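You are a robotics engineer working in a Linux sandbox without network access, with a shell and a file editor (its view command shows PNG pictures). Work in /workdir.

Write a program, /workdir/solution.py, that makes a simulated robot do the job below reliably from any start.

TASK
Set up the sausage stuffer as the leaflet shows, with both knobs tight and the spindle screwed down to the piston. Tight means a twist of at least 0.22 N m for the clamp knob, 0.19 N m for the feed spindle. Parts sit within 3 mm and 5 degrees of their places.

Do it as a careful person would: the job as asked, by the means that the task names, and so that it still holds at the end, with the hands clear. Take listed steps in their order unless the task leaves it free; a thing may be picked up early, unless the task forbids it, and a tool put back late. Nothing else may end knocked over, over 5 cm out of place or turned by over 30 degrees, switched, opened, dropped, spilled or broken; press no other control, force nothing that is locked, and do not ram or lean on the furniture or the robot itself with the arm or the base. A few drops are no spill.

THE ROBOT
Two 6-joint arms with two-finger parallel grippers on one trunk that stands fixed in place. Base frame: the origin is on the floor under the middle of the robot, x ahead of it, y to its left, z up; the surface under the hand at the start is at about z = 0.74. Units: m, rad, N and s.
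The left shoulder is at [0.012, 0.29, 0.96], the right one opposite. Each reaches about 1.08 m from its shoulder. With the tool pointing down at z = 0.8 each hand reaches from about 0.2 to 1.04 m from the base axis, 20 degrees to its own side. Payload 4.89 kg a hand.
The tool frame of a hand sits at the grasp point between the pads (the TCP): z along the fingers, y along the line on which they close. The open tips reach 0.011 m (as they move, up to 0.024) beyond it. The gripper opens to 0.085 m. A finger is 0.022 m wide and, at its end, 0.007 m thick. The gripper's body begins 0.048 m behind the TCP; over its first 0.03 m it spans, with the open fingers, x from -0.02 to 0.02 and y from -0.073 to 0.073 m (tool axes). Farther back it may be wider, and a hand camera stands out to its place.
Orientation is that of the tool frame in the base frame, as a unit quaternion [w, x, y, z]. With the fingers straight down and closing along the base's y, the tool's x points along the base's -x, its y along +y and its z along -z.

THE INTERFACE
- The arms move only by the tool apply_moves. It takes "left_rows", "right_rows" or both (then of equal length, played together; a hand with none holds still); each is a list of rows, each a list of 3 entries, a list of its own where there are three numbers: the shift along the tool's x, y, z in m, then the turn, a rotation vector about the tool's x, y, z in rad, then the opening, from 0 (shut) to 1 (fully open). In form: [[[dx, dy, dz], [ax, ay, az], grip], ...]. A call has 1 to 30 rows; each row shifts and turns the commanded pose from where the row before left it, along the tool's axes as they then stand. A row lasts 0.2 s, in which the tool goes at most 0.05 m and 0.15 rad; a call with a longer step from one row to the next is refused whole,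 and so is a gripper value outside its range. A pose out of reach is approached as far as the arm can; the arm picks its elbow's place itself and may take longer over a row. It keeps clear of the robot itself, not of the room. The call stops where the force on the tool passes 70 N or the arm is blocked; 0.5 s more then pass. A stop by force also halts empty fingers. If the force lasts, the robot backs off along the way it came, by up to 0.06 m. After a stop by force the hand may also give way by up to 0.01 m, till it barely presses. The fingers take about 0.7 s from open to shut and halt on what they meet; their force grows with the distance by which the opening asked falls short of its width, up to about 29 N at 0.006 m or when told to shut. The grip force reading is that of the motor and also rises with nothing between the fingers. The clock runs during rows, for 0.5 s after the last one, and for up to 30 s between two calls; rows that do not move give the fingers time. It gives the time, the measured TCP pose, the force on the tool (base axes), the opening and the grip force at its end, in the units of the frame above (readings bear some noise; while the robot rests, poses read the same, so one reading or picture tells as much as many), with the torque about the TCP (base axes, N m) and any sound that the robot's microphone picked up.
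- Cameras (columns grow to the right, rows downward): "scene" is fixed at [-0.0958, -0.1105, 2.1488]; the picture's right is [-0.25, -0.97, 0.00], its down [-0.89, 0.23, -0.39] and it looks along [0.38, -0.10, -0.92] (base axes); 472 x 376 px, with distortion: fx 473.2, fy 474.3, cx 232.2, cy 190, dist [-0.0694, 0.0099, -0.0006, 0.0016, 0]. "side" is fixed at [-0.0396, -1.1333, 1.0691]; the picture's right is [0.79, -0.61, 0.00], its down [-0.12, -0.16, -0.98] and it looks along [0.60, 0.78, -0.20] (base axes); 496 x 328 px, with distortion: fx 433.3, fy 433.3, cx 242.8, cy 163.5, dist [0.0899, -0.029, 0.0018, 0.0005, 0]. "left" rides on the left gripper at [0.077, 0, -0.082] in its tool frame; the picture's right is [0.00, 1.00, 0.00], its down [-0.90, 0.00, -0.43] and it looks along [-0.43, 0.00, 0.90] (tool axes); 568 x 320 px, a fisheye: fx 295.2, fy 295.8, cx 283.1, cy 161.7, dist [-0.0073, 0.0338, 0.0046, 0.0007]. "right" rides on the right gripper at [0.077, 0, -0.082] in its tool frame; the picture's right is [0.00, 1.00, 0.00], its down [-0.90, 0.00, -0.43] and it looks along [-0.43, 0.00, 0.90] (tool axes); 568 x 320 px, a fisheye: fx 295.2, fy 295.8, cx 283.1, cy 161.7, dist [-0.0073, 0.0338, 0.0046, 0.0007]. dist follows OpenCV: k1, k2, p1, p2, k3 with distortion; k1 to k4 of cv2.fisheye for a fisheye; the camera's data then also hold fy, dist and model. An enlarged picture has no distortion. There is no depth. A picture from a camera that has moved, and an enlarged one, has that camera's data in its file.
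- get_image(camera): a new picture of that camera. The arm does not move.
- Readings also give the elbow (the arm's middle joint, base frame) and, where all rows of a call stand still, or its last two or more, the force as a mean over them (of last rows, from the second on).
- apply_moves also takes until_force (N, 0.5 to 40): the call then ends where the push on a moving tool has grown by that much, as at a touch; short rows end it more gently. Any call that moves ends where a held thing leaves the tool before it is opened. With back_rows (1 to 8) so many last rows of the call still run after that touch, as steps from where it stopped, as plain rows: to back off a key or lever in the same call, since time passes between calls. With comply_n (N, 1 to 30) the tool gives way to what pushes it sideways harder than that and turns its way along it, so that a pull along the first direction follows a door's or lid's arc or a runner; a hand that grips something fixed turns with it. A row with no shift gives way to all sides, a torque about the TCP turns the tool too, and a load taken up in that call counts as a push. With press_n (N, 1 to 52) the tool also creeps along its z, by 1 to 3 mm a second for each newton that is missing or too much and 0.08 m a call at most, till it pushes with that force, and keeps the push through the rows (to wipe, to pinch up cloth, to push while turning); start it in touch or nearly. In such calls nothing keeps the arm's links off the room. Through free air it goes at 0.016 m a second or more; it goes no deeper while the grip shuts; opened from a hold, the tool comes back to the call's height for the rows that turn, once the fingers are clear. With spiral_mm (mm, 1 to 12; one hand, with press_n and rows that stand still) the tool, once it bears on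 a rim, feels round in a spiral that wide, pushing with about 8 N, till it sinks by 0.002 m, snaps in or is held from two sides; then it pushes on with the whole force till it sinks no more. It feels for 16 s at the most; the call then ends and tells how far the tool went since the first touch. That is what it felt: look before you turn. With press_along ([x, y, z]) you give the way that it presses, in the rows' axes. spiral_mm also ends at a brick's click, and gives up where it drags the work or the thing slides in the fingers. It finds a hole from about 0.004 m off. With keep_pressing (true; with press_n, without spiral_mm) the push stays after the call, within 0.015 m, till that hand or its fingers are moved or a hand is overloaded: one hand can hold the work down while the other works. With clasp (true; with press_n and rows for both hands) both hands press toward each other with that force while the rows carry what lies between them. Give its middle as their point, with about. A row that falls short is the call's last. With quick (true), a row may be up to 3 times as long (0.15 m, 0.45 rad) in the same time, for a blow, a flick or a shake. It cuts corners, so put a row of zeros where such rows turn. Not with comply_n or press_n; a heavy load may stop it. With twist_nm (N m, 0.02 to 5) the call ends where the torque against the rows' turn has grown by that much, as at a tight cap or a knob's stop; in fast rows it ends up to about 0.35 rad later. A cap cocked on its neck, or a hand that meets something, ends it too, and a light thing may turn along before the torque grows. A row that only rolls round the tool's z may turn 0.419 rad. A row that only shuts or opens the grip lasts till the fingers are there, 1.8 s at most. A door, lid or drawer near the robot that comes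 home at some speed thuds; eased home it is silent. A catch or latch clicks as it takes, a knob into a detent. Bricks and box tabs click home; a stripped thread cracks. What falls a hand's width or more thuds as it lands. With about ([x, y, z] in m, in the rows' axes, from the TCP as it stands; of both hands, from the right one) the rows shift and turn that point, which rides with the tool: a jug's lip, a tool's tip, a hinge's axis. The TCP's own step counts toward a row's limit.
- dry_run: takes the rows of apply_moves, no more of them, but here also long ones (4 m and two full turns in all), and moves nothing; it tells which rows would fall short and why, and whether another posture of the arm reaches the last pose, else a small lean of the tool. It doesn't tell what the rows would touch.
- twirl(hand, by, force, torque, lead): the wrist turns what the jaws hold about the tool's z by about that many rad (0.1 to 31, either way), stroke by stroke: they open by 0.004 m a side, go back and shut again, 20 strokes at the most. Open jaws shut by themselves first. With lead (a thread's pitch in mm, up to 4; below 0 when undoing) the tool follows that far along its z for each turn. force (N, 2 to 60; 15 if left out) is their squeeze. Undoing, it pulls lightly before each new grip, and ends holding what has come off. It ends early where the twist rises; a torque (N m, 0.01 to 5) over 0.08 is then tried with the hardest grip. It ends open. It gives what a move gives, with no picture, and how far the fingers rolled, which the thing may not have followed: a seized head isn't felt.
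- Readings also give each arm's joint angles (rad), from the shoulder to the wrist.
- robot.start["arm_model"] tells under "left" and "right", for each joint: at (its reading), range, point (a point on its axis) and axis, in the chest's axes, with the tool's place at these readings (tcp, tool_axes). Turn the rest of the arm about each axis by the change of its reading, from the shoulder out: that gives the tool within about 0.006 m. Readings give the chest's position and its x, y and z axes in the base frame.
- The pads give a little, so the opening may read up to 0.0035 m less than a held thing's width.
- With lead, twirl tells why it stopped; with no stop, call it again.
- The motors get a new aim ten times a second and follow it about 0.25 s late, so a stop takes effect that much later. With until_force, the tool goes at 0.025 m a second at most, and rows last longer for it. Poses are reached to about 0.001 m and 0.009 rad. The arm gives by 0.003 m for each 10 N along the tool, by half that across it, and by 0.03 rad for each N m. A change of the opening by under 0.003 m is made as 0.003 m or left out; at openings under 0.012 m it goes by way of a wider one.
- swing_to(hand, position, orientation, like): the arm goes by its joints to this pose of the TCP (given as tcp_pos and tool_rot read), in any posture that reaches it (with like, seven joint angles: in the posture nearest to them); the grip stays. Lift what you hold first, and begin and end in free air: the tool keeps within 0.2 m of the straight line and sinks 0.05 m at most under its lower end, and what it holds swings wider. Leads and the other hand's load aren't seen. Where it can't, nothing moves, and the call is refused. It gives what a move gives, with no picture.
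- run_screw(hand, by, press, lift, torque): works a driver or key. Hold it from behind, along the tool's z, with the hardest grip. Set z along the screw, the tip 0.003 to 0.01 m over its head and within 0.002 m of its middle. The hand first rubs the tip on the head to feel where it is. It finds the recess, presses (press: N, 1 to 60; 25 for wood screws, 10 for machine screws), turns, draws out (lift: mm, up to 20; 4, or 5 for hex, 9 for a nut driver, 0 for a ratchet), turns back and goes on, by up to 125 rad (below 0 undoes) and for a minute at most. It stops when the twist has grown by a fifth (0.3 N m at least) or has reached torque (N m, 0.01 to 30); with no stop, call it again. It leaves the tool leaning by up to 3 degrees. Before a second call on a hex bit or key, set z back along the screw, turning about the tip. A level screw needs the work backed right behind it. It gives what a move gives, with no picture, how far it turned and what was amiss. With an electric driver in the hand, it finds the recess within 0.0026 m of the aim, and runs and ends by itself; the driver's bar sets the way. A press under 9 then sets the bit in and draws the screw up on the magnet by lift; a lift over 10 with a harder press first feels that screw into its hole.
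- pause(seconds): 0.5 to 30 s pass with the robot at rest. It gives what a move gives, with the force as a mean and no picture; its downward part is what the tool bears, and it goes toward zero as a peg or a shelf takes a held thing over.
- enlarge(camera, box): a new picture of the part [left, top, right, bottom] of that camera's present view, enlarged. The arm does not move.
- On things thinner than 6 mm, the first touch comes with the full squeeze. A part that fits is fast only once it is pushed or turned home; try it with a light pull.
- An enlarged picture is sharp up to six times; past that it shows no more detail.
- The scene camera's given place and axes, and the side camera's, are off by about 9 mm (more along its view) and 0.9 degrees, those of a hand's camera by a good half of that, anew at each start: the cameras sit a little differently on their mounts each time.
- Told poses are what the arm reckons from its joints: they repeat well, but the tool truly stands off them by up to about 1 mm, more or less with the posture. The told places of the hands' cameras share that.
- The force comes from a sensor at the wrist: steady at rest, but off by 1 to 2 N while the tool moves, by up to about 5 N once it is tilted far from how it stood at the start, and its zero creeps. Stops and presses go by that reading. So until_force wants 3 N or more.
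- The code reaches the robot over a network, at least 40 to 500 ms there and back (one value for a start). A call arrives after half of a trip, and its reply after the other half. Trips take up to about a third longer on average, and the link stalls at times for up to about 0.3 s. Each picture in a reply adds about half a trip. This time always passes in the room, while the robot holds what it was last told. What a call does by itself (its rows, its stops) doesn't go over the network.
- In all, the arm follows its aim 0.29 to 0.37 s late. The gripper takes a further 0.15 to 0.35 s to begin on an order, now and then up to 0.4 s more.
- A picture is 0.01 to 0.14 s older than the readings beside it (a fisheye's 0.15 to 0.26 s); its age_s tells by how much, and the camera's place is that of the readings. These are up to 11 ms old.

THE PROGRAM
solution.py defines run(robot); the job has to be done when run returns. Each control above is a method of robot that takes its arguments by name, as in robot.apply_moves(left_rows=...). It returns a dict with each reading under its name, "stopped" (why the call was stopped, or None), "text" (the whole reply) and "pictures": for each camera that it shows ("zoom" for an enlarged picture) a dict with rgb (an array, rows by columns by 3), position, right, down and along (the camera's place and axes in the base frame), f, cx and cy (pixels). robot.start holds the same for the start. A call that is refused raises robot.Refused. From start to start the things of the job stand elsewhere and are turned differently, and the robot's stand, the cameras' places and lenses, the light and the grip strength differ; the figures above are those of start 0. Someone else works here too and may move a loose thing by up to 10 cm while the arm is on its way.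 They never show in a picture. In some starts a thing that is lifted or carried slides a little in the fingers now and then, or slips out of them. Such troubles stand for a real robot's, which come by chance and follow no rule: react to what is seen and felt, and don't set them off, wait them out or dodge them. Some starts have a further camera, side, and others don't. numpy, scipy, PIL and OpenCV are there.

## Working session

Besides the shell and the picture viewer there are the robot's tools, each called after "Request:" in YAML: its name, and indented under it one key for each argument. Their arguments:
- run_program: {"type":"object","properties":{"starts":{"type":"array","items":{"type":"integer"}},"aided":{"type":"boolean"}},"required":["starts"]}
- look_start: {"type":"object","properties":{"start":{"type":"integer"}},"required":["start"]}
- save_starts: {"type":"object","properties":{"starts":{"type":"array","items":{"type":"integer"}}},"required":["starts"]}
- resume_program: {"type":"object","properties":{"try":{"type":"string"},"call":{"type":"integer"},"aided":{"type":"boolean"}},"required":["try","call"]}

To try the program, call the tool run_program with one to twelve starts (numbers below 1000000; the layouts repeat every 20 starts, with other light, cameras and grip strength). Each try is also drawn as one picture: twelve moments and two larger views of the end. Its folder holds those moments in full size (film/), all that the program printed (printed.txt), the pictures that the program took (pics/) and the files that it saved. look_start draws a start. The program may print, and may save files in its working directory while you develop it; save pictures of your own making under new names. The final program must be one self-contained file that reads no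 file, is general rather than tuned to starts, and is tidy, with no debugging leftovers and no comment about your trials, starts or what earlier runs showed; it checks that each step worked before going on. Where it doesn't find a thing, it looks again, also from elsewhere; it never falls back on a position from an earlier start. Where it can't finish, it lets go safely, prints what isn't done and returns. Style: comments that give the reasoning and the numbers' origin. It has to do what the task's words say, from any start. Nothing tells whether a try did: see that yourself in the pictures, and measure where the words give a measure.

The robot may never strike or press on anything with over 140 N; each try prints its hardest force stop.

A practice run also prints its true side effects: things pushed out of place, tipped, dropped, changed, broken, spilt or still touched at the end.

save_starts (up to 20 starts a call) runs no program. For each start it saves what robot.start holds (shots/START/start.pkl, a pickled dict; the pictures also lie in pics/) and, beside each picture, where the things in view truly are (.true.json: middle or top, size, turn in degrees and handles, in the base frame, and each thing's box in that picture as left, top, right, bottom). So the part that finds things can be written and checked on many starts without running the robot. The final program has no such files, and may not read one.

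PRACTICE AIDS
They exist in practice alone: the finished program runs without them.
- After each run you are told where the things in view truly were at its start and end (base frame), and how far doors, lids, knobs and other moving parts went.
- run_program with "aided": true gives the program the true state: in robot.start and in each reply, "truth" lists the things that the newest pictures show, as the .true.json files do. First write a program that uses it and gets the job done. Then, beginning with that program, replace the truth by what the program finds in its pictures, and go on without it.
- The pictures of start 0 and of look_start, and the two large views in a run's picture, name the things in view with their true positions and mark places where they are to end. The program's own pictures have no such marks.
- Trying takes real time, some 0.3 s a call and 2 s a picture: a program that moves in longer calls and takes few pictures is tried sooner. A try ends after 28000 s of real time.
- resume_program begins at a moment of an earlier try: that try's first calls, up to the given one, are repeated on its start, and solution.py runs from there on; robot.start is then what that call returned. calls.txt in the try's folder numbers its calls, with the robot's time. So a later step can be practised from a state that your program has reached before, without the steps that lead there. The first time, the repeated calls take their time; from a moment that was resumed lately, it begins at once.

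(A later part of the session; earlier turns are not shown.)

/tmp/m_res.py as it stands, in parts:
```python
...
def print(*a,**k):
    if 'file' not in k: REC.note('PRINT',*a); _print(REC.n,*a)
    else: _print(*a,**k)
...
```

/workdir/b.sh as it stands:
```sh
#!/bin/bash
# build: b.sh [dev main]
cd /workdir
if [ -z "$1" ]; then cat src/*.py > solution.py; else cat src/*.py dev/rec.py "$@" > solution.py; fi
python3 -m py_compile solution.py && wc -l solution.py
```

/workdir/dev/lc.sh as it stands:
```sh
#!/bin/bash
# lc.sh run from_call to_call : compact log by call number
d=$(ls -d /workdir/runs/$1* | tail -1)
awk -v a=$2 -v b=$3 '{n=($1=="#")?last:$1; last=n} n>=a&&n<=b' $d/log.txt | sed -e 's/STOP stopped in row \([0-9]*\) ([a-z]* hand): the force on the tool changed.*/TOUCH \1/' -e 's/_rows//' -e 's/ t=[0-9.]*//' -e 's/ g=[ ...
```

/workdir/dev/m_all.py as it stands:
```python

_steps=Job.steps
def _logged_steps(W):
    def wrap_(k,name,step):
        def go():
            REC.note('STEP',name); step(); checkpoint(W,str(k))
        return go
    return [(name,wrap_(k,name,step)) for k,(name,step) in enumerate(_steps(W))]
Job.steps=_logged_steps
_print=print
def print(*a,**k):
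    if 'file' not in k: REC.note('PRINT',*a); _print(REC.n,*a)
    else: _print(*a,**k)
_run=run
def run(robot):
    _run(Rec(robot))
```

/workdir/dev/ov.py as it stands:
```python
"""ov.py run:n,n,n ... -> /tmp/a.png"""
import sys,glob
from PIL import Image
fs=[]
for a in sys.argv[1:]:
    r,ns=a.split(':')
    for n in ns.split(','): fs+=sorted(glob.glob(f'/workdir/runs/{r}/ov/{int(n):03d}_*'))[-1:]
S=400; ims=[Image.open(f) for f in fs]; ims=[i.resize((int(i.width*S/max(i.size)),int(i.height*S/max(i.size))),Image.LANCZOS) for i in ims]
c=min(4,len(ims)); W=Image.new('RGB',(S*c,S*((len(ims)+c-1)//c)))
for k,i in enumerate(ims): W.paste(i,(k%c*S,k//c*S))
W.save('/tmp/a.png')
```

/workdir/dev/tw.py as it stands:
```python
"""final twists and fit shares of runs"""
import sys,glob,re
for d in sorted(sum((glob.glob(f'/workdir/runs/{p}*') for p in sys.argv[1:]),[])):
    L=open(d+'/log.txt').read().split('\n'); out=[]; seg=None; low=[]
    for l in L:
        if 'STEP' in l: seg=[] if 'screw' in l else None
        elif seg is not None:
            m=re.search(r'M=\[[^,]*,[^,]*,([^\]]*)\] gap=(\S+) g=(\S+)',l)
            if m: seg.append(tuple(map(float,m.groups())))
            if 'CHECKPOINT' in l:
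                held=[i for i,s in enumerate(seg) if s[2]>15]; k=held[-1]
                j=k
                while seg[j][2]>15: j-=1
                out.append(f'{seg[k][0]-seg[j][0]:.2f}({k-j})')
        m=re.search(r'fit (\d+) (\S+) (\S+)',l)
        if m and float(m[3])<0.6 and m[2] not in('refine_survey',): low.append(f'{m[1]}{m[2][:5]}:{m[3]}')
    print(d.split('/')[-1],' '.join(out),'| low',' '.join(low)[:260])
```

```bash
cd /workdir && W=140 dev/lc.sh 041_start105 60 110; python3 dev/ov.py 040_start116:107,110,114 039_start116:120,124
```

```text
67 mv right=15 until_force=4 p=[0.7066,-0.1174,0.8217] F=[0.9,0.2,-0.1] M=[-0.03,0.15,0.01] gap=0.0188 q6=1.93  
68 mv right=24 until_force=6 p=[0.7075,-0.1196,0.8025] F=[3.5,-1.9,0.2] M=[-0.11,0.07,-0.1] gap=0.0181 q6=1.934 TOUCH 13
   # fit 69 measure_hold 0.82 d [0.18, 4.23, -4.53, 16.17, -0.11, 0.78]
   # fit 69 measure_hold 0.82 d [0.46, -0.6, -0.43, -1.66, 0.14, -0.04]
70 mv right=6 until_force=10 p=[0.7048,-0.1191,0.8031] F=[0.3,-7.7,3.7] M=[-0.08,0.3,-0.13] gap=0.0181 q6=1.922  
71 mv right=17 until_force=6 p=[0.7049,-0.1193,0.8026] F=[1.1,0.5,-0.4] M=[-0.16,-0.02,-0.1] gap=0.0181 q6=1.92 TOUCH 5
   # fit 72 measure_hold 0.83 d [0.19, -0.01, -0.23, -0.11, 0.32, 0.13]
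   # fit 72 measure_hold 0.83 d [0.35, -0.5, -0.12, -2.93, -0.11, 0.02]
73 mv right=2 until_force=10 p=[0.7052,-0.1191,0.8035] F=[1.9,-1.9,-0.4] M=[-0.1,0.23,-0.09] gap=0.0181 q6=1.922  
74 mv right=11 p=[0.7056,-0.1184,0.8328] F=[0.72,0.15,-0.34] M=[-0.02,0.08,-0.01] gap=0.0181 q6=1.92  
   # fit 75 measure_hold 0.85 d [0.93, -0.13, -0.77, -1.2, -0.57, -0.11]
   # fit 75 measure_hold 0.9 d [0.02, -0.67, 0.01, -3.75, -0.1, -0.03]
   # fit 76 sight_frame 0.99 d [-0.2, 0.25, 0.54, 0.01, 0.08, -0.05]
77 mv right=3 p=[0.7074,-0.1182,0.8226] F=[0.18,0.44,0.22] M=[0.02,0.02,0.01] gap=0.0181 q6=1.918  
78 mv right=8 p=[0.7074,-0.1181,0.8228] F=[0.71,-0.13,-0.39] M=[0.05,0.06,0.02] gap=0.0181 q6=1.918  
79 mv right=8 p=[0.7074,-0.1181,0.8226] F=[0.85,0.72,-0.63] M=[-0.05,0.08,-0.01] gap=0.0181 q6=1.918  
80 mv right=8 p=[0.7074,-0.118,0.8225] F=[1.06,0.97,0.11] M=[-0.1,0.19,-0.03] gap=0.0181 q6=1.918  
81 mv right=12 p=[0.7075,-0.1181,0.8223] F=[0.41,-0.24,0.45] M=[0.1,0.06,0.02] gap=0.0181 q6=1.916  
82 mv right=14 until_force=4 p=[0.7067,-0.1181,0.8172] F=[0.0,-0.1,0.3] M=[0.07,-0.02,0.01] gap=0.0181 q6=1.916 TOUCH 14
   # fit 83 measure_hold 0.75 d [-0.03, -0.01, 0.08, -0.09, 0.1, -0.02]
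   # fit 83 measure_hold 0.75 d [0.01, -0.02, -0.01, -0.09, 0.0, -0.0]
84 mv right=8 p=[0.7071,-0.118,0.8318] F=[1.3,0.64,-0.49] M=[-0.12,0.19,-0.04] gap=0.0181 q6=1.916  
   # fit 85 measure_hold 0.9 d [0.06, -0.0, -0.05, -0.01, 0.05, -0.01]
   # fit 85 measure_hold 0.9 d [0.0, -0.0, -0.0, -0.01, 0.0, -0.0]
   # fit 86 sight_frame 0.99 d [0.22, -0.28, -0.12, -0.01, 0.03, 0.02]
87 mv right=3 p=[0.7069,-0.1212,0.8221] F=[0.89,0.14,-0.12] M=[0.08,0.11,0.02] gap=0.0181 q6=1.911  
88 mv right=12 p=[0.7069,-0.1211,0.8229] F=[0.79,0.33,0.18] M=[0.05,0.15,0.01] gap=0.0181 q6=1.913  
89 mv right=8 p=[0.7078,-0.1211,0.8225] F=[0.88,0.49,0.2] M=[-0.01,0.14,0.0] gap=0.0181 q6=1.913  
90 mv right=8 p=[0.7079,-0.1205,0.8219] F=[0.24,0.41,-0.08] M=[-0.08,0.04,-0.02] gap=0.0181 q6=1.915  
91 mv right=12 p=[0.7068,-0.1203,0.8227] F=[0.12,1.11,0.02] M=[-0.15,0.01,-0.02] gap=0.0181 q6=1.915  
92 mv right=14 until_force=4 p=[0.7068,-0.1202,0.8146] F=[1.2,1.3,0.3] M=[-0.03,0.19,0.0] gap=0.0181 q6=1.915  
93 mv right=23 until_force=6 p=[0.7067,-0.1203,0.7841] F=[0.0,-0.1,1.4] M=[0.1,-0.01,0.02] gap=0.0181 q6=1.915 TOUCH 20
   # fit 94 measure_hold 0.89 d [-0.19, 0.01, 0.23, 0.01, 0.16, -0.01]
   # fit 94 measure_hold 0.89 d [-0.01, 0.02, 0.01, 0.16, -0.0, 0.0]
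95 mv right=3 p=[0.7066,-0.1203,0.784] F=[0.25,-0.07,0.59] M=[0.05,0.04,0.01] gap=0.0304 q6=1.915  
96 mv right=6 p=[0.6949,-0.1199,0.8272] F=[0.4,0.0,-0.1] M=[0.03,0.05,-0.01] gap=0.0304 q6=1.92  
   # fit 97 sight_frame 0.99 d [0.02, 0.09, -0.09, 0.01, 0.04, -0.01]
   # fit 98 check 1.0 d [0.74, -0.81, -0.47, 1.48, -0.26, -0.25]
99 pause seconds=0.5 p=[0.695,-0.12,0.8272] F=[0.38,0.17,-0.1] M=[-0.01,0.0,-0.01] gap=0.0304 q6=1.92  
   # CHECKPOINT 2 99
101 mv right=26 p=[0.4184,-0.5991,1.2008] F=[1.32,0.2,-0.07] M=[-0.04,0.32,0.01] gap=0.0304 q6=-0.798  
```

View /tmp/a.png

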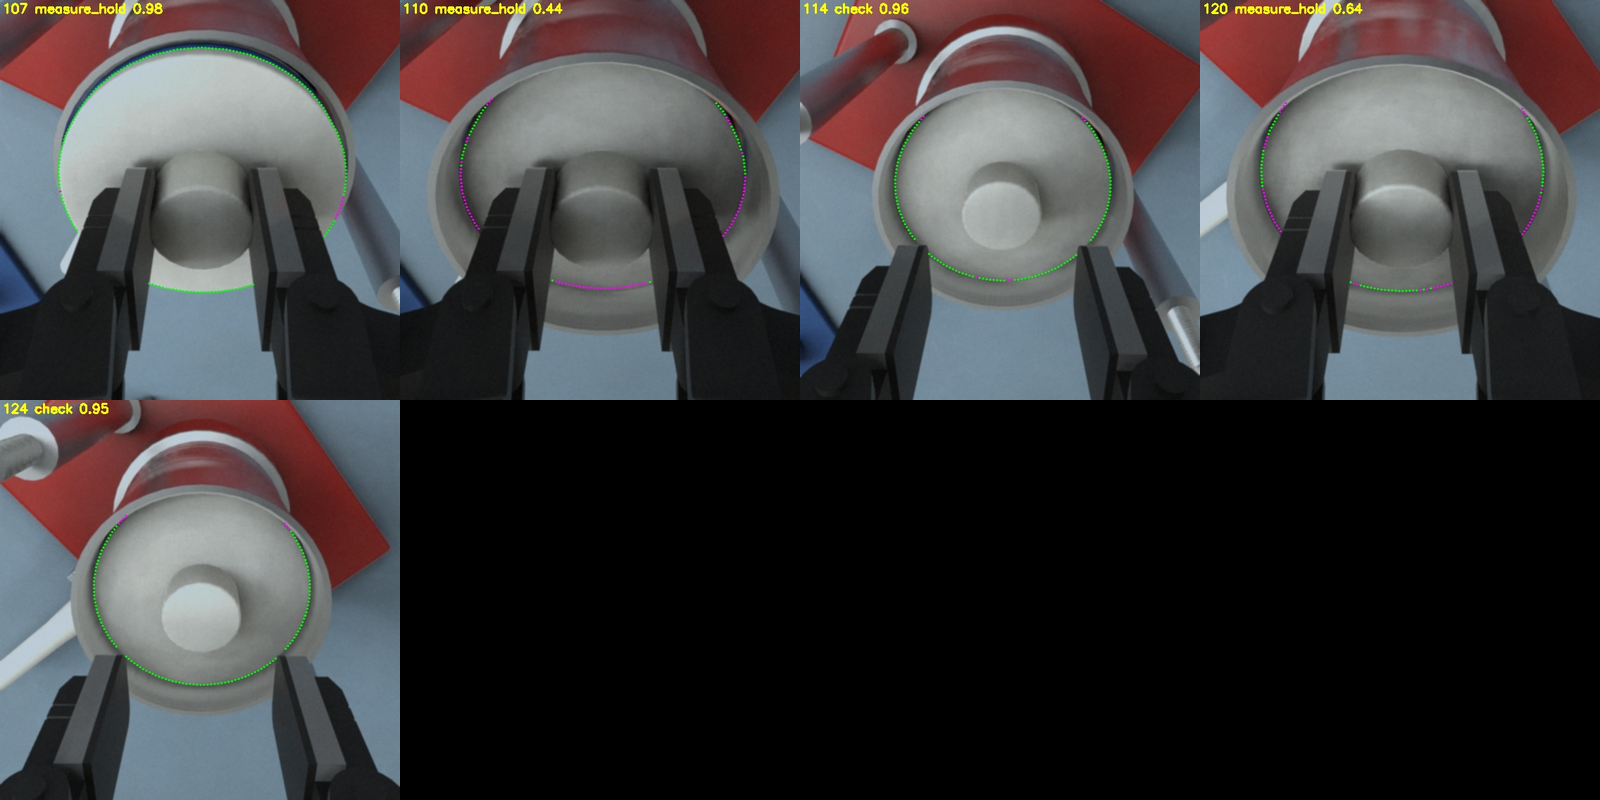

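```bash
cd /workdir
./b.sh dev/m_all.py; rm -rf dev/src_042; cp -r src dev/src_042
```

```text
2052 solution.py
```

Request:
run_program:
  starts: [101,102,103,110,112,117,118,119,124,127,129,133]

```text
start 101: the program ran to its end; ended at 948 s after 427 calls; force stops 0; side effects: none; picture: runs/042_start101/film.png
truly, at the start (base frame, m): stuffer frame middle [0.608, 0.093, 0.834], turned 167.0 degrees; stuffing horn middle [0.409, -0.116, 0.757], turned 38.0 degrees; filled barrel middle [0.407, 0.009, 0.79], turned -92.0 degrees; piston middle [0.543, 0.388, 0.756], turned -89.0 degrees; bridge middle [0.393, 0.251, 0.747], turned -112.0 degrees; clamp knob middle [0.666, -0.345, 0.75], turned 65.0 degrees; clamp knob middle [0.636, -0.069, 0.75], turned 67.0 degrees; feed spindle middle [0.388, -0.388, 0.752], turned 63.0 degrees; drying board middle [0.5, -0.17, 0.759], turned -90.0 degrees; leaflet middle [0.877, -0.233, 0.873], turned -85.0 degrees
truly, at the end (base frame, m): stuffer frame middle [0.608, 0.093, 0.834], turned 167.0 degrees; stuffing horn middle [0.636, 0.211, 0.774], turned 167.0 degrees; filled barrel middle [0.607, 0.088, 0.842], turned -84.0 degrees; piston middle [0.607, 0.088, 0.88], turned -123.0 degrees; bridge middle [0.607, 0.089, 0.909], turned 167.0 degrees; clamp knob middle [0.539, 0.104, 0.926], turned -122.0 degrees; clamp knob middle [0.675, 0.072, 0.926], turned -142.0 degrees; feed spindle middle [0.607, 0.089, 0.951], turned -2.0 degrees

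start 102: the program ran to its end; ended at 1067 s after 488 calls; force stops 0; side effects: none; picture: runs/042_start102/film.png
truly, at the start (base frame, m): stuffer frame middle [0.611, 0.13, 0.834], turned -8.0 degrees; stuffing horn middle [0.448, -0.008, 0.753], turned -86.0 degrees; filled barrel middle [0.791, 0.251, 0.79], turned -71.0 degrees; piston middle [0.724, 0.482, 0.756], turned 35.0 degrees; bridge middle [0.583, 0.359, 0.747], turned 115.0 degrees; clamp knob middle [0.615, -0.02, 0.75], turned 70.0 degrees; clamp knob middle [0.643, -0.249, 0.75], turned -114.0 degrees; feed spindle middle [0.71, -0.095, 0.755], turned 24.0 degrees; drying board middle [0.6, -0.12, 0.759], turned -90.0 degrees
truly, at the end (base frame, m): stuffer frame middle [0.611, 0.13, 0.834], turned -8.0 degrees; stuffing horn middle [0.594, 0.01, 0.774], turned -8.0 degrees; filled barrel middle [0.613, 0.134, 0.842], turned -79.0 degrees; piston middle [0.612, 0.134, 0.88], turned 6.0 degrees; bridge middle [0.613, 0.134, 0.909], turned 172.0 degrees; clamp knob middle [0.681, 0.125, 0.926], turned -50.0 degrees; clamp knob middle [0.543, 0.144, 0.926], turned 66.0 degrees; feed spindle middle [0.613, 0.134, 0.951], turned 2.0 degrees
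348 Try 1: the spindle slipped out of the right hand.
361 Try 2: the spindle slipped out of the right hand.

start 103: the program ran to its end; ended at 1111 s after 499 calls; force stops 0; side effects: none; picture: runs/042_start103/film.png
truly, at the start (base frame, m): stuffer frame middle [0.619, 0.064, 0.834], turned -91.0 degrees; stuffing horn middle [0.595, -0.278, 0.762], turned -115.0 degrees; filled barrel middle [0.454, -0.06, 0.79], turned 44.0 degrees; piston middle [0.456, 0.079, 0.756], turned 144.0 degrees; bridge middle [0.75, 0.007, 0.747], turned -93.0 degrees; clamp knob middle [0.412, -0.305, 0.75], turned 9.0 degrees; clamp knob middle [0.757, -0.252, 0.75], turned 68.0 degrees; feed spindle middle [0.61, -0.09, 0.752], turned -121.0 degrees; drying board middle [0.598, -0.269, 0.759], turned -97.0 degrees
truly, at the end (base frame, m): stuffer frame middle [0.62, 0.064, 0.834], turned -91.0 degrees; stuffing horn middle [0.499, 0.067, 0.774], turned -91.0 degrees; filled barrel middle [0.625, 0.063, 0.842], turned 53.0 degrees; piston middle [0.625, 0.064, 0.88], turned 116.0 degrees; bridge middle [0.625, 0.064, 0.909], turned -92.0 degrees; clamp knob middle [0.623, -0.006, 0.926], turned -174.0 degrees; clamp knob middle [0.626, 0.134, 0.926], turned -130.0 degrees; feed spindle middle [0.625, 0.064, 0.951], turned -5.0 degrees
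305 Try 1: the fingers missed the knob.

start 110: the program ran to its end; ended at 1032 s after 449 calls; force stops 0; side effects: none; picture: runs/042_start110/film.png
truly, at the start (base frame, m): stuffer frame middle [0.432, 0.066, 0.834], turned -93.0 degrees; stuffing horn middle [0.624, 0.096, 0.753], turned 77.0 degrees; filled barrel middle [0.591, 0.292, 0.79], turned -107.0 degrees; piston middle [0.506, 0.487, 0.756], turned 174.0 degrees; bridge middle [0.425, 0.237, 0.747], turned -9.0 degrees; clamp knob middle [0.553, -0.233, 0.75], turned -122.0 degrees; clamp knob middle [0.348, -0.263, 0.75], turned 52.0 degrees; feed spindle middle [0.641, -0.033, 0.752], turned 80.0 degrees; drying board middle [0.5, -0.12, 0.759], turned -90.0 degrees; leaflet middle [0.867, -0.219, 0.873], turned -99.0 degrees
truly, at the end (base frame, m): stuffer frame middle [0.432, 0.066, 0.834], turned -93.0 degrees; stuffing horn middle [0.312, 0.073, 0.774], turned -93.0 degrees; filled barrel middle [0.437, 0.066, 0.842], turned -161.0 degrees; piston middle [0.437, 0.066, 0.88], turned 120.0 degrees; bridge middle [0.438, 0.066, 0.909], turned -93.0 degrees; clamp knob middle [0.441, 0.136, 0.926], turned 70.0 degrees; clamp knob middle [0.433, -0.004, 0.926], turned -133.0 degrees; feed spindle middle [0.438, 0.066, 0.951], turned -21.0 degrees

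start 112: the program ran to its end; ended at 945 s after 425 calls; force stops 0; side effects: none; picture: runs/042_start112/film.png
truly, at the start (base frame, m): stuffer frame middle [0.708, 0.141, 0.834], turned -91.0 degrees; stuffing horn middle [0.724, -0.228, 0.753], turned 21.0 degrees; filled barrel middle [0.727, 0.334, 0.79], turned 153.0 degrees; piston middle [0.602, 0.478, 0.756], turned -145.0 degrees; bridge middle [0.464, 0.262, 0.747], turned 80.0 degrees; clamp knob middle [0.502, -0.226, 0.75], turned 38.0 degrees; clamp knob middle [0.644, -0.025, 0.75], turned 3.0 degrees; feed spindle middle [0.453, 0.051, 0.752], turned -68.0 degrees; drying board middle [0.55, -0.12, 0.759], turned -90.0 degrees; leaflet middle [0.9, -0.224, 0.873], turned -83.0 degrees
truly, at the end (base frame, m): stuffer frame middle [0.708, 0.141, 0.834], turned -91.0 degrees; stuffing horn middle [0.587, 0.143, 0.774], turned -91.0 degrees; filled barrel middle [0.713, 0.14, 0.842], turned 102.0 degrees; piston middle [0.713, 0.14, 0.88], turned 165.0 degrees; bridge middle [0.713, 0.141, 0.909], turned -91.0 degrees; clamp knob middle [0.712, 0.071, 0.926], turned -177.0 degrees; clamp knob middle [0.714, 0.211, 0.926], turned 139.0 degrees; feed spindle middle [0.713, 0.141, 0.951], turned 0.0 degrees

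start 117: the program ran to its end; ended at 954 s after 429 calls; force stops 0; side effects: none; picture: runs/042_start117/film.png
truly, at the start (base frame, m): stuffer frame middle [0.644, -0.012, 0.834], turned 176.0 degrees; stuffing horn middle [0.458, -0.282, 0.766], turned 88.0 degrees; filled barrel middle [0.479, 0.199, 0.79], turned -96.0 degrees; piston middle [0.627, 0.273, 0.756], turned -76.0 degrees; bridge middle [0.432, -0.078, 0.747], turned 66.0 degrees; clamp knob middle [0.549, -0.387, 0.75], turned 21.0 degrees; clamp knob middle [0.667, -0.379, 0.75], turned 114.0 degrees; feed spindle middle [0.649, -0.236, 0.756], turned -134.0 degrees; drying board middle [0.533, -0.265, 0.759], turned -81.0 degrees; leaflet middle [0.926, -0.291, 0.873], turned -95.0 degrees
truly, at the end (base frame, m): stuffer frame middle [0.644, -0.012, 0.834], turned 176.0 degrees; stuffing horn middle [0.652, 0.109, 0.774], turned 176.0 degrees; filled barrel middle [0.644, -0.017, 0.842], turned -100.0 degrees; piston middle [0.643, -0.017, 0.88], turned -100.0 degrees; bridge middle [0.643, -0.017, 0.909], turned -4.0 degrees; clamp knob middle [0.713, -0.022, 0.926], turned -175.0 degrees; clamp knob middle [0.574, -0.013, 0.926], turned -88.0 degrees; feed spindle middle [0.643, -0.017, 0.951], turned -17.0 degrees

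start 118: the program ran to its end; ended at 865 s after 415 calls; force stops 0; side effects: none; picture: runs/042_start118/film.png
truly, at the start (base frame, m): stuffer frame middle [0.574, 0.022, 0.834], turned 176.0 degrees; stuffing horn middle [0.373, 0.052, 0.753], turned -146.0 degrees; filled barrel middle [0.562, 0.249, 0.79], turned 96.0 degrees; piston middle [0.484, 0.497, 0.756], turned -87.0 degrees; bridge middle [0.397, 0.23, 0.747], turned -44.0 degrees; clamp knob middle [0.33, -0.283, 0.75], turned -9.0 degrees; clamp knob middle [0.384, -0.055, 0.75], turned 134.0 degrees; feed spindle middle [0.579, -0.176, 0.755], turned -76.0 degrees; leaflet middle [0.9, -0.198, 0.873], turned -86.0 degrees; drying board middle [0.427, -0.193, 0.759], turned -91.0 degrees
truly, at the end (base frame, m): stuffer frame middle [0.574, 0.022, 0.834], turned 176.0 degrees; stuffing horn middle [0.582, 0.143, 0.774], turned 176.0 degrees; filled barrel middle [0.574, 0.017, 0.842], turned 74.0 degrees; piston middle [0.574, 0.017, 0.88], turned -130.0 degrees; bridge middle [0.574, 0.017, 0.909], turned -3.0 degrees; clamp knob middle [0.504, 0.021, 0.926], turned 138.0 degrees; clamp knob middle [0.644, 0.012, 0.926], turned -87.0 degrees; feed spindle middle [0.574, 0.017, 0.951], turned -12.0 degrees

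start 119: the program ran to its end; ended at 1040 s after 420 calls; force stops 0; side effects: none; picture: runs/042_start119/film.png
truly, at the start (base frame, m): stuffer frame middle [0.462, 0.011, 0.834], turned -165.0 degrees; stuffing horn middle [0.699, -0.052, 0.753], turned -141.0 degrees; filled barrel middle [0.675, 0.137, 0.79], turned 89.0 degrees; piston middle [0.761, 0.326, 0.756], turned -90.0 degrees; bridge middle [0.475, 0.454, 0.747], turned 111.0 degrees; clamp knob middle [0.57, -0.272, 0.75], turned 6.0 degrees; clamp knob middle [0.718, -0.199, 0.75], turned 12.0 degrees; feed spindle middle [0.526, -0.373, 0.752], turned 94.0 degrees; drying board middle [0.55, -0.17, 0.759], turned -90.0 degrees; leaflet middle [0.891, -0.29, 0.873], turned -94.0 degrees
truly, at the end (base frame, m): stuffer frame middle [0.462, 0.011, 0.834], turned -165.0 degrees; stuffing horn middle [0.431, 0.128, 0.774], turned -165.0 degrees; filled barrel middle [0.464, 0.006, 0.842], turned 63.0 degrees; piston middle [0.464, 0.006, 0.88], turned -115.0 degrees; bridge middle [0.464, 0.007, 0.909], turned 15.0 degrees; clamp knob middle [0.396, -0.011, 0.926], turned 157.0 degrees; clamp knob middle [0.531, 0.024, 0.926], turned 177.0 degrees; feed spindle middle [0.464, 0.007, 0.951], turned -14.0 degrees

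start 124: the program ran to its end; ended at 991 s after 453 calls; force stops 0; side effects: none; picture: runs/042_start124/film.png
truly, at the start (base frame, m): stuffer frame middle [0.806, 0.016, 0.834], turned -107.0 degrees; stuffing horn middle [0.617, -0.302, 0.753], turned -88.0 degrees; filled barrel middle [0.565, 0.124, 0.79], turned -165.0 degrees; piston middle [0.87, 0.279, 0.756], turned 158.0 degrees; bridge middle [0.642, 0.29, 0.747], turned -97.0 degrees; clamp knob middle [0.714, -0.353, 0.75], turned -68.0 degrees; clamp knob middle [0.486, -0.256, 0.75], turned -177.0 degrees; feed spindle middle [0.558, -0.026, 0.752], turned 163.0 degrees; drying board middle [0.65, -0.22, 0.759], turned -90.0 degrees
truly, at the end (base frame, m): stuffer frame middle [0.78, 0.031, 0.834], turned -107.0 degrees; stuffing horn middle [0.665, 0.067, 0.774], turned -107.0 degrees; filled barrel middle [0.786, 0.03, 0.842], turned -132.0 degrees; piston middle [0.786, 0.03, 0.88], turned 91.0 degrees; bridge middle [0.786, 0.031, 0.909], turned 73.0 degrees; clamp knob middle [0.764, -0.037, 0.926], turned 71.0 degrees; clamp knob middle [0.806, 0.097, 0.926], turned 6.0 degrees; feed spindle middle [0.786, 0.031, 0.951], turned -16.0 degrees

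start 127: the program ran to its end; ended at 1008 s after 478 calls; force stops 0; side effects: none; picture: runs/042_start127/film.png
truly, at the start (base frame, m): stuffer frame middle [0.782, 0.029, 0.834], turned 3.0 degrees; stuffing horn middle [0.669, -0.443, 0.753], turned 153.0 degrees; filled barrel middle [0.574, -0.09, 0.79], turned 65.0 degrees; piston middle [0.771, 0.273, 0.756], turned -74.0 degrees; bridge middle [0.596, 0.282, 0.747], turned 28.0 degrees; clamp knob middle [0.765, -0.493, 0.75], turned -38.0 degrees; clamp knob middle [0.878, -0.208, 0.75], turned -162.0 degrees; feed spindle middle [0.752, -0.178, 0.752], turned -78.0 degrees; drying board middle [0.7, -0.245, 0.759], turned -90.0 degrees
truly, at the end (base frame, m): stuffer frame middle [0.759, 0.041, 0.834], turned -1.0 degrees; stuffing horn middle [0.758, -0.08, 0.774], turned -1.0 degrees; filled barrel middle [0.76, 0.046, 0.842], turned 84.0 degrees; piston middle [0.759, 0.047, 0.88], turned -95.0 degrees; bridge middle [0.76, 0.046, 0.909], turned -1.0 degrees; clamp knob middle [0.689, 0.047, 0.926], turned 140.0 degrees; clamp knob middle [0.829, 0.045, 0.926], turned 4.0 degrees; feed spindle middle [0.76, 0.046, 0.951], turned -9.0 degrees
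282 Try 1: the fingers missed the knob.

start 129: the program ran to its end; ended at 987 s after 433 calls; force stops 0; side effects: none; picture: runs/042_start129/film.png
truly, at the start (base frame, m): stuffer frame middle [0.611, -0.055, 0.834], turned -76.0 degrees; stuffing horn middle [0.701, -0.216, 0.755], turned 85.0 degrees; filled barrel middle [0.803, 0.044, 0.79], turned -43.0 degrees; piston middle [0.7, 0.354, 0.756], turned 118.0 degrees; bridge middle [0.601, 0.217, 0.747], turned 89.0 degrees; clamp knob middle [0.731, -0.383, 0.75], turned -40.0 degrees; clamp knob middle [0.673, -0.491, 0.75], turned 92.0 degrees; feed spindle middle [0.855, -0.118, 0.752], turned -124.0 degrees; drying board middle [0.58, -0.268, 0.759], turned -94.0 degrees
truly, at the end (base frame, m): stuffer frame middle [0.611, -0.055, 0.834], turned -77.0 degrees; stuffing horn middle [0.493, -0.083, 0.774], turned -77.0 degrees; filled barrel middle [0.616, -0.054, 0.842], turned -59.0 degrees; piston middle [0.616, -0.054, 0.88], turned 82.0 degrees; bridge middle [0.616, -0.054, 0.909], turned 103.0 degrees; clamp knob middle [0.632, -0.122, 0.926], turned 129.0 degrees; clamp knob middle [0.6, 0.014, 0.926], turned -93.0 degrees; feed spindle middle [0.616, -0.054, 0.951], turned -27.0 degrees

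start 133: the program ran to its end; ended at 959 s after 451 calls; force stops 0; side effects: none; picture: runs/042_start133/film.png
truly, at the start (base frame, m): stuffer frame middle [0.783, -0.002, 0.834], turned 178.0 degrees; stuffing horn middle [0.525, -0.09, 0.753], turned -173.0 degrees; filled barrel middle [0.686, 0.16, 0.79], turned 10.0 degrees; piston middle [0.859, 0.195, 0.756], turned -109.0 degrees; bridge middle [0.556, 0.109, 0.747], turned 73.0 degrees; clamp knob middle [0.618, -0.112, 0.75], turned 47.0 degrees; clamp knob middle [0.589, -0.415, 0.75], turned 150.0 degrees; feed spindle middle [0.753, -0.269, 0.752], turned -2.0 degrees; drying board middle [0.613, -0.292, 0.759], turned -75.0 degrees; leaflet middle [0.924, -0.397, 0.873], turned -90.0 degrees
truly, at the end (base frame, m): stuffer frame middle [0.761, 0.01, 0.834], turned -179.0 degrees; stuffing horn middle [0.758, 0.131, 0.774], turned -179.0 degrees; filled barrel middle [0.761, 0.005, 0.842], turned 90.0 degrees; piston middle [0.76, 0.005, 0.88], turned -128.0 degrees; bridge middle [0.762, 0.005, 0.909], turned -178.0 degrees; clamp knob middle [0.831, 0.006, 0.926], turned 166.0 degrees; clamp knob middle [0.691, 0.003, 0.926], turned -39.0 degrees; feed spindle middle [0.762, 0.005, 0.951], turned -8.0 degrees
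```

```bash
cd /workdir && python3 dev/tw.py 042 | cut -c1-48; for r in runs/042_*; do awk -v r=${r#runs/} '/STEP/{st=$NF; if($0~/screwing/) st=$(NF-1)} /until_force=4 /&&/STOP/&&!/rows=2[0-9]/{c[st]++} /until_force=(10|20|40)/{e=e" "st":"$1} END{s=""; for(k in c) s=s" "k":"c[k]; print r,"rim",s,"| square",e}' $r/log.txt; done; W=140 dev/lc.sh 042_start102 338 375
```

```text
042_start101 0.45(11) 0.41(8) 0.25(6) | low 123m
042_start102 0.49(13) 0.41(10) 0.27(7) | low 194
042_start103 0.37(9) 0.42(10) 0.29(7) | low 78me
042_start110 0.38(12) 0.45(10) 0.26(6) | low 128
042_start112 0.46(11) 0.35(10) 0.25(6) | low 121
042_start117 0.45(10) 0.36(10) 0.32(8) | low 128
042_start118 0.41(11) 0.39(10) 0.29(7) | low 251
042_start119 0.42(10) 0.50(12) 0.27(7) | low 122
042_start124 0.38(13) 0.51(11) 0.29(6) | low 137
042_start127 0.46(10) 0.42(12) 0.28(6) | low 214
042_start129 0.46(9) 0.41(9) 0.30(7) | low 195me
042_start133 0.50(10) 0.44(7) 0.26(6) | low 360m
042_start101 rim  spindle:1 knob:2 | square 
042_start102 rim  spindle:1 knob:2 | square 
042_start103 rim  spindle:1 knob:4 | square 
042_start110 rim  spindle:1 knob:4 | square 
042_start112 rim  spindle:1 knob:2 | square 
042_start117 rim  spindle:1 knob:2 | square 
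042_start118 rim  spindle:1 knob:2 | square 
042_start119 rim  spindle:1 knob:2 | square 
042_start124 rim  spindle:1 knob:4 | square 
042_start127 rim  spindle:1 knob:2 | square 
042_start129 rim  spindle:1 knob:4 | square 
042_start133 rim  spindle:1 knob:2 | square 
340 mv right=17 p=[0.7128,-0.0956,0.9159] F=[1.03,-1.31,-0.56] M=[0.19,0.14,-0.02] gap=0.0851 q6=1.389  
   # fit 341 check 0.73 d [-1.25, -2.9, -1.57, -1.49, -0.97, -2.66]
   # fit 341 check 0.7 d [-0.2, 0.89, 0.14, 0.65, 0.18, 0.31]
343 mv right=8 p=[0.7037,-0.0795,0.8223] F=[1.22,-1.21,-0.32] M=[0.17,0.14,-0.01] gap=0.0851 q6=1.456  
   # fit 344 check 0.65 d [0.02, -0.49, 0.91, 0.05, -0.11, -0.22]
   # fit 344 check 0.68 d [-0.13, 0.56, -0.99, 0.1, 0.1, 0.15]
345 mv right=5 p=[0.704,-0.0793,0.8137] F=[1.25,-1.79,-0.13] M=[0.26,0.16,0.0] gap=0.0339 q6=1.454  
346 mv right=13 until_force=6 p=[0.7037,-0.0786,0.7734] F=[0.9,-1.4,0.1] M=[0.2,0.1,0.0] gap=0.0339 q6=1.454  
347 mv right=3 p=[0.7036,-0.0786,0.7734] F=[0.86,-1.33,0.19] M=[0.18,0.11,-0.01] gap=0.0136 q6=1.454  
348 mv right=9 p=[0.7033,-0.0789,0.8183] F=[1.1,-1.5,-0.4] M=[0.23,0.16,-0.03] gap=0.0 q6=1.454 STOP stopped in row 6 (right hand): the held
   # PRINT Try 1: the spindle slipped out of the right hand.
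350 mv right=17 p=[0.71,-0.0949,0.9157] F=[1.12,-1.4,-0.41] M=[0.21,0.18,-0.02] gap=0.0851 q6=-0.183  
   # fit 351 check 0.76 d [8.01, -10.82, -0.97, 0.23, 0.86, -0.25]
353 mv right=17 p=[0.7155,-0.0914,0.9159] F=[1.37,-1.25,-0.12] M=[0.17,0.21,-0.01] gap=0.0851 q6=1.381  
   # fit 354 check 0.76 d [-3.44, -1.89, -2.56, -0.98, -0.85, -3.57]
   # fit 354 check 0.67 d [0.09, 0.34, 0.3, 0.44, 0.07, 0.21]
356 mv right=8 p=[0.7079,-0.0827,0.8226] F=[1.0,-1.33,-0.25] M=[0.19,0.11,-0.01] gap=0.0851 q6=1.447  
   # fit 357 check 0.68 d [-0.0, -1.76, 0.66, -0.97, -0.0, -0.42]
   # fit 357 check 0.65 d [-0.12, 1.88, -0.69, 0.78, -0.04, 0.19]
358 mv right=5 p=[0.708,-0.0827,0.8138] F=[1.14,-1.72,0.46] M=[0.24,0.14,0.0] gap=0.0339 q6=1.449  
359 mv right=13 until_force=6 p=[0.7076,-0.0818,0.773] F=[1.6,-1.2,0.0] M=[0.18,0.22,0.0] gap=0.0339 q6=1.45  
360 mv right=3 p=[0.7075,-0.0819,0.7732] F=[1.95,-1.32,0.33] M=[0.22,0.23,-0.01] gap=0.0136 q6=1.449  
361 mv right=9 p=[0.707,-0.0819,0.8185] F=[1.3,-1.9,-0.2] M=[0.29,0.17,-0.02] gap=0.0 q6=1.449 STOP stopped in row 6 (right hand): the held 
   # PRINT Try 2: the spindle slipped out of the right hand.
363 mv right=27 p=[0.421,-0.6002,1.2005] F=[0.58,-1.28,-0.01] M=[0.16,0.09,-0.02] gap=0.0 q6=-0.805  
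364 mv left=15 p=[0.7696,0.3398,1.1998] F=[-0.33,-0.33,0.7] M=[0.0,-0.12,-0.02] gap=0.0455 q6=-0.077  
367 mv left=11 p=[0.5305,0.3399,1.1997] F=[0.19,0.41,0.54] M=[-0.06,0.1,0.0] gap=0.0455 q6=-0.12  
370 mv right=19 p=[0.7701,-0.2003,1.1971] F=[0.79,-1.6,0.15] M=[0.31,0.1,-0.02] gap=0.0 q6=0.117  
373 mv right=12 p=[0.5305,-0.1998,1.1997] F=[1.48,-1.56,0.24] M=[0.26,0.28,0.0] gap=0.0 q6=0.18  
```

```bash
cd /workdir && ls pics | head -20; ls runs | head -12; ls runs/001*/pics 2>/dev/null | head -20; ls shots/3 shots/3/pics
```

```text
002_start0
003_start0
004_start0
005_start0
005_start1
005_start14
005_start17
005_start2
005_start3
005_start4
005_start5
005_start6
shots/3:
pics
start.pkl

shots/3/pics:
000_left.json
000_left.png
000_left.true.json
000_right.json
000_right.png
000_right.true.json
000_scene.json
000_scene.png
000_scene.true.json
000_side.json
000_side.png
000_side.true.json
```

```bash
cd /workdir && python3 - <<'F'
from PIL import Image
import glob
for d in ('002_start0','003_start0','004_start0','005_start0','005_start1'):
    print(d,[f.split('/')[-1] for f in sorted(glob.glob(f'runs/{d}/pics/*.png'))][:14])
ims=[]
for k in (100,101,102,103,104,105,106,107,108,109,110,111,112,113,114,115,116,117,118,119):
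    f=glob.glob(f'runs/0*_start{k}/film.png')[0]
    ims.append(Image.open(f).crop((60,600,640,800)).resize((464,160)))
W=Image.new('RGB',(464*4,160*5))
for i,m in enumerate(ims): W.paste(m,((i%4)*464,(i//4)*160))
W.save('/tmp/b.png')
fs=sorted(glob.glob('runs/002_start0/pics/*zoom.png'))[:6]
W=Image.new('RGB',(568*3,568*2))
for i,f in enumerate(fs): W.paste(Image.open(f),((i%3)*568,(i//3)*568))
W.save('/tmp/a.png')
F
```

```text
002_start0 ['000_left.png', '000_right.png', '000_scene.png', '000_side.png', '001_zoom.png', '002_zoom.png', '003_zoom.png', '004_zoom.png', '005_zoom.png', '006_zoom.png', '007_zoom.png', '008_zoom.png', '009_zoom.png', '010_zoom.png']
003_start0 ['000_left.png', '000_right.png', '000_scene.png', '000_side.png', '002_right.png', '007_zoom.png', '009_zoom.png', '010_zoom.png']
004_start0 ['000_left.png', '000_right.png', '000_scene.png', '000_side.png', '006_zoom.png', '012_zoom.png', '017_zoom.png', '023_zoom.png', '028_zoom.png', '033_zoom.png', '035_zoom.png', '040_zoom.png', '041_zoom.png', '046_zoom.png']
005_start0 ['000_left.png', '000_right.png', '000_scene.png', '000_side.png', '005_zoom.png', '006_zoom.png', '008_zoom.png', '009_zoom.png', '012_zoom.png', '013_zoom.png', '015_zoom.png', '016_zoom.png', '020_zoom.png', '023_zoom.png']
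005_start1 ['000_left.png', '000_right.png', '000_scene.png', '000_side.png', '005_zoom.png', '006_zoom.png', '008_zoom.png', '009_zoom.png', '012_zoom.png', '013_zoom.png', '015_zoom.png', '016_zoom.png', '020_zoom.png', '023_zoom.png']
```

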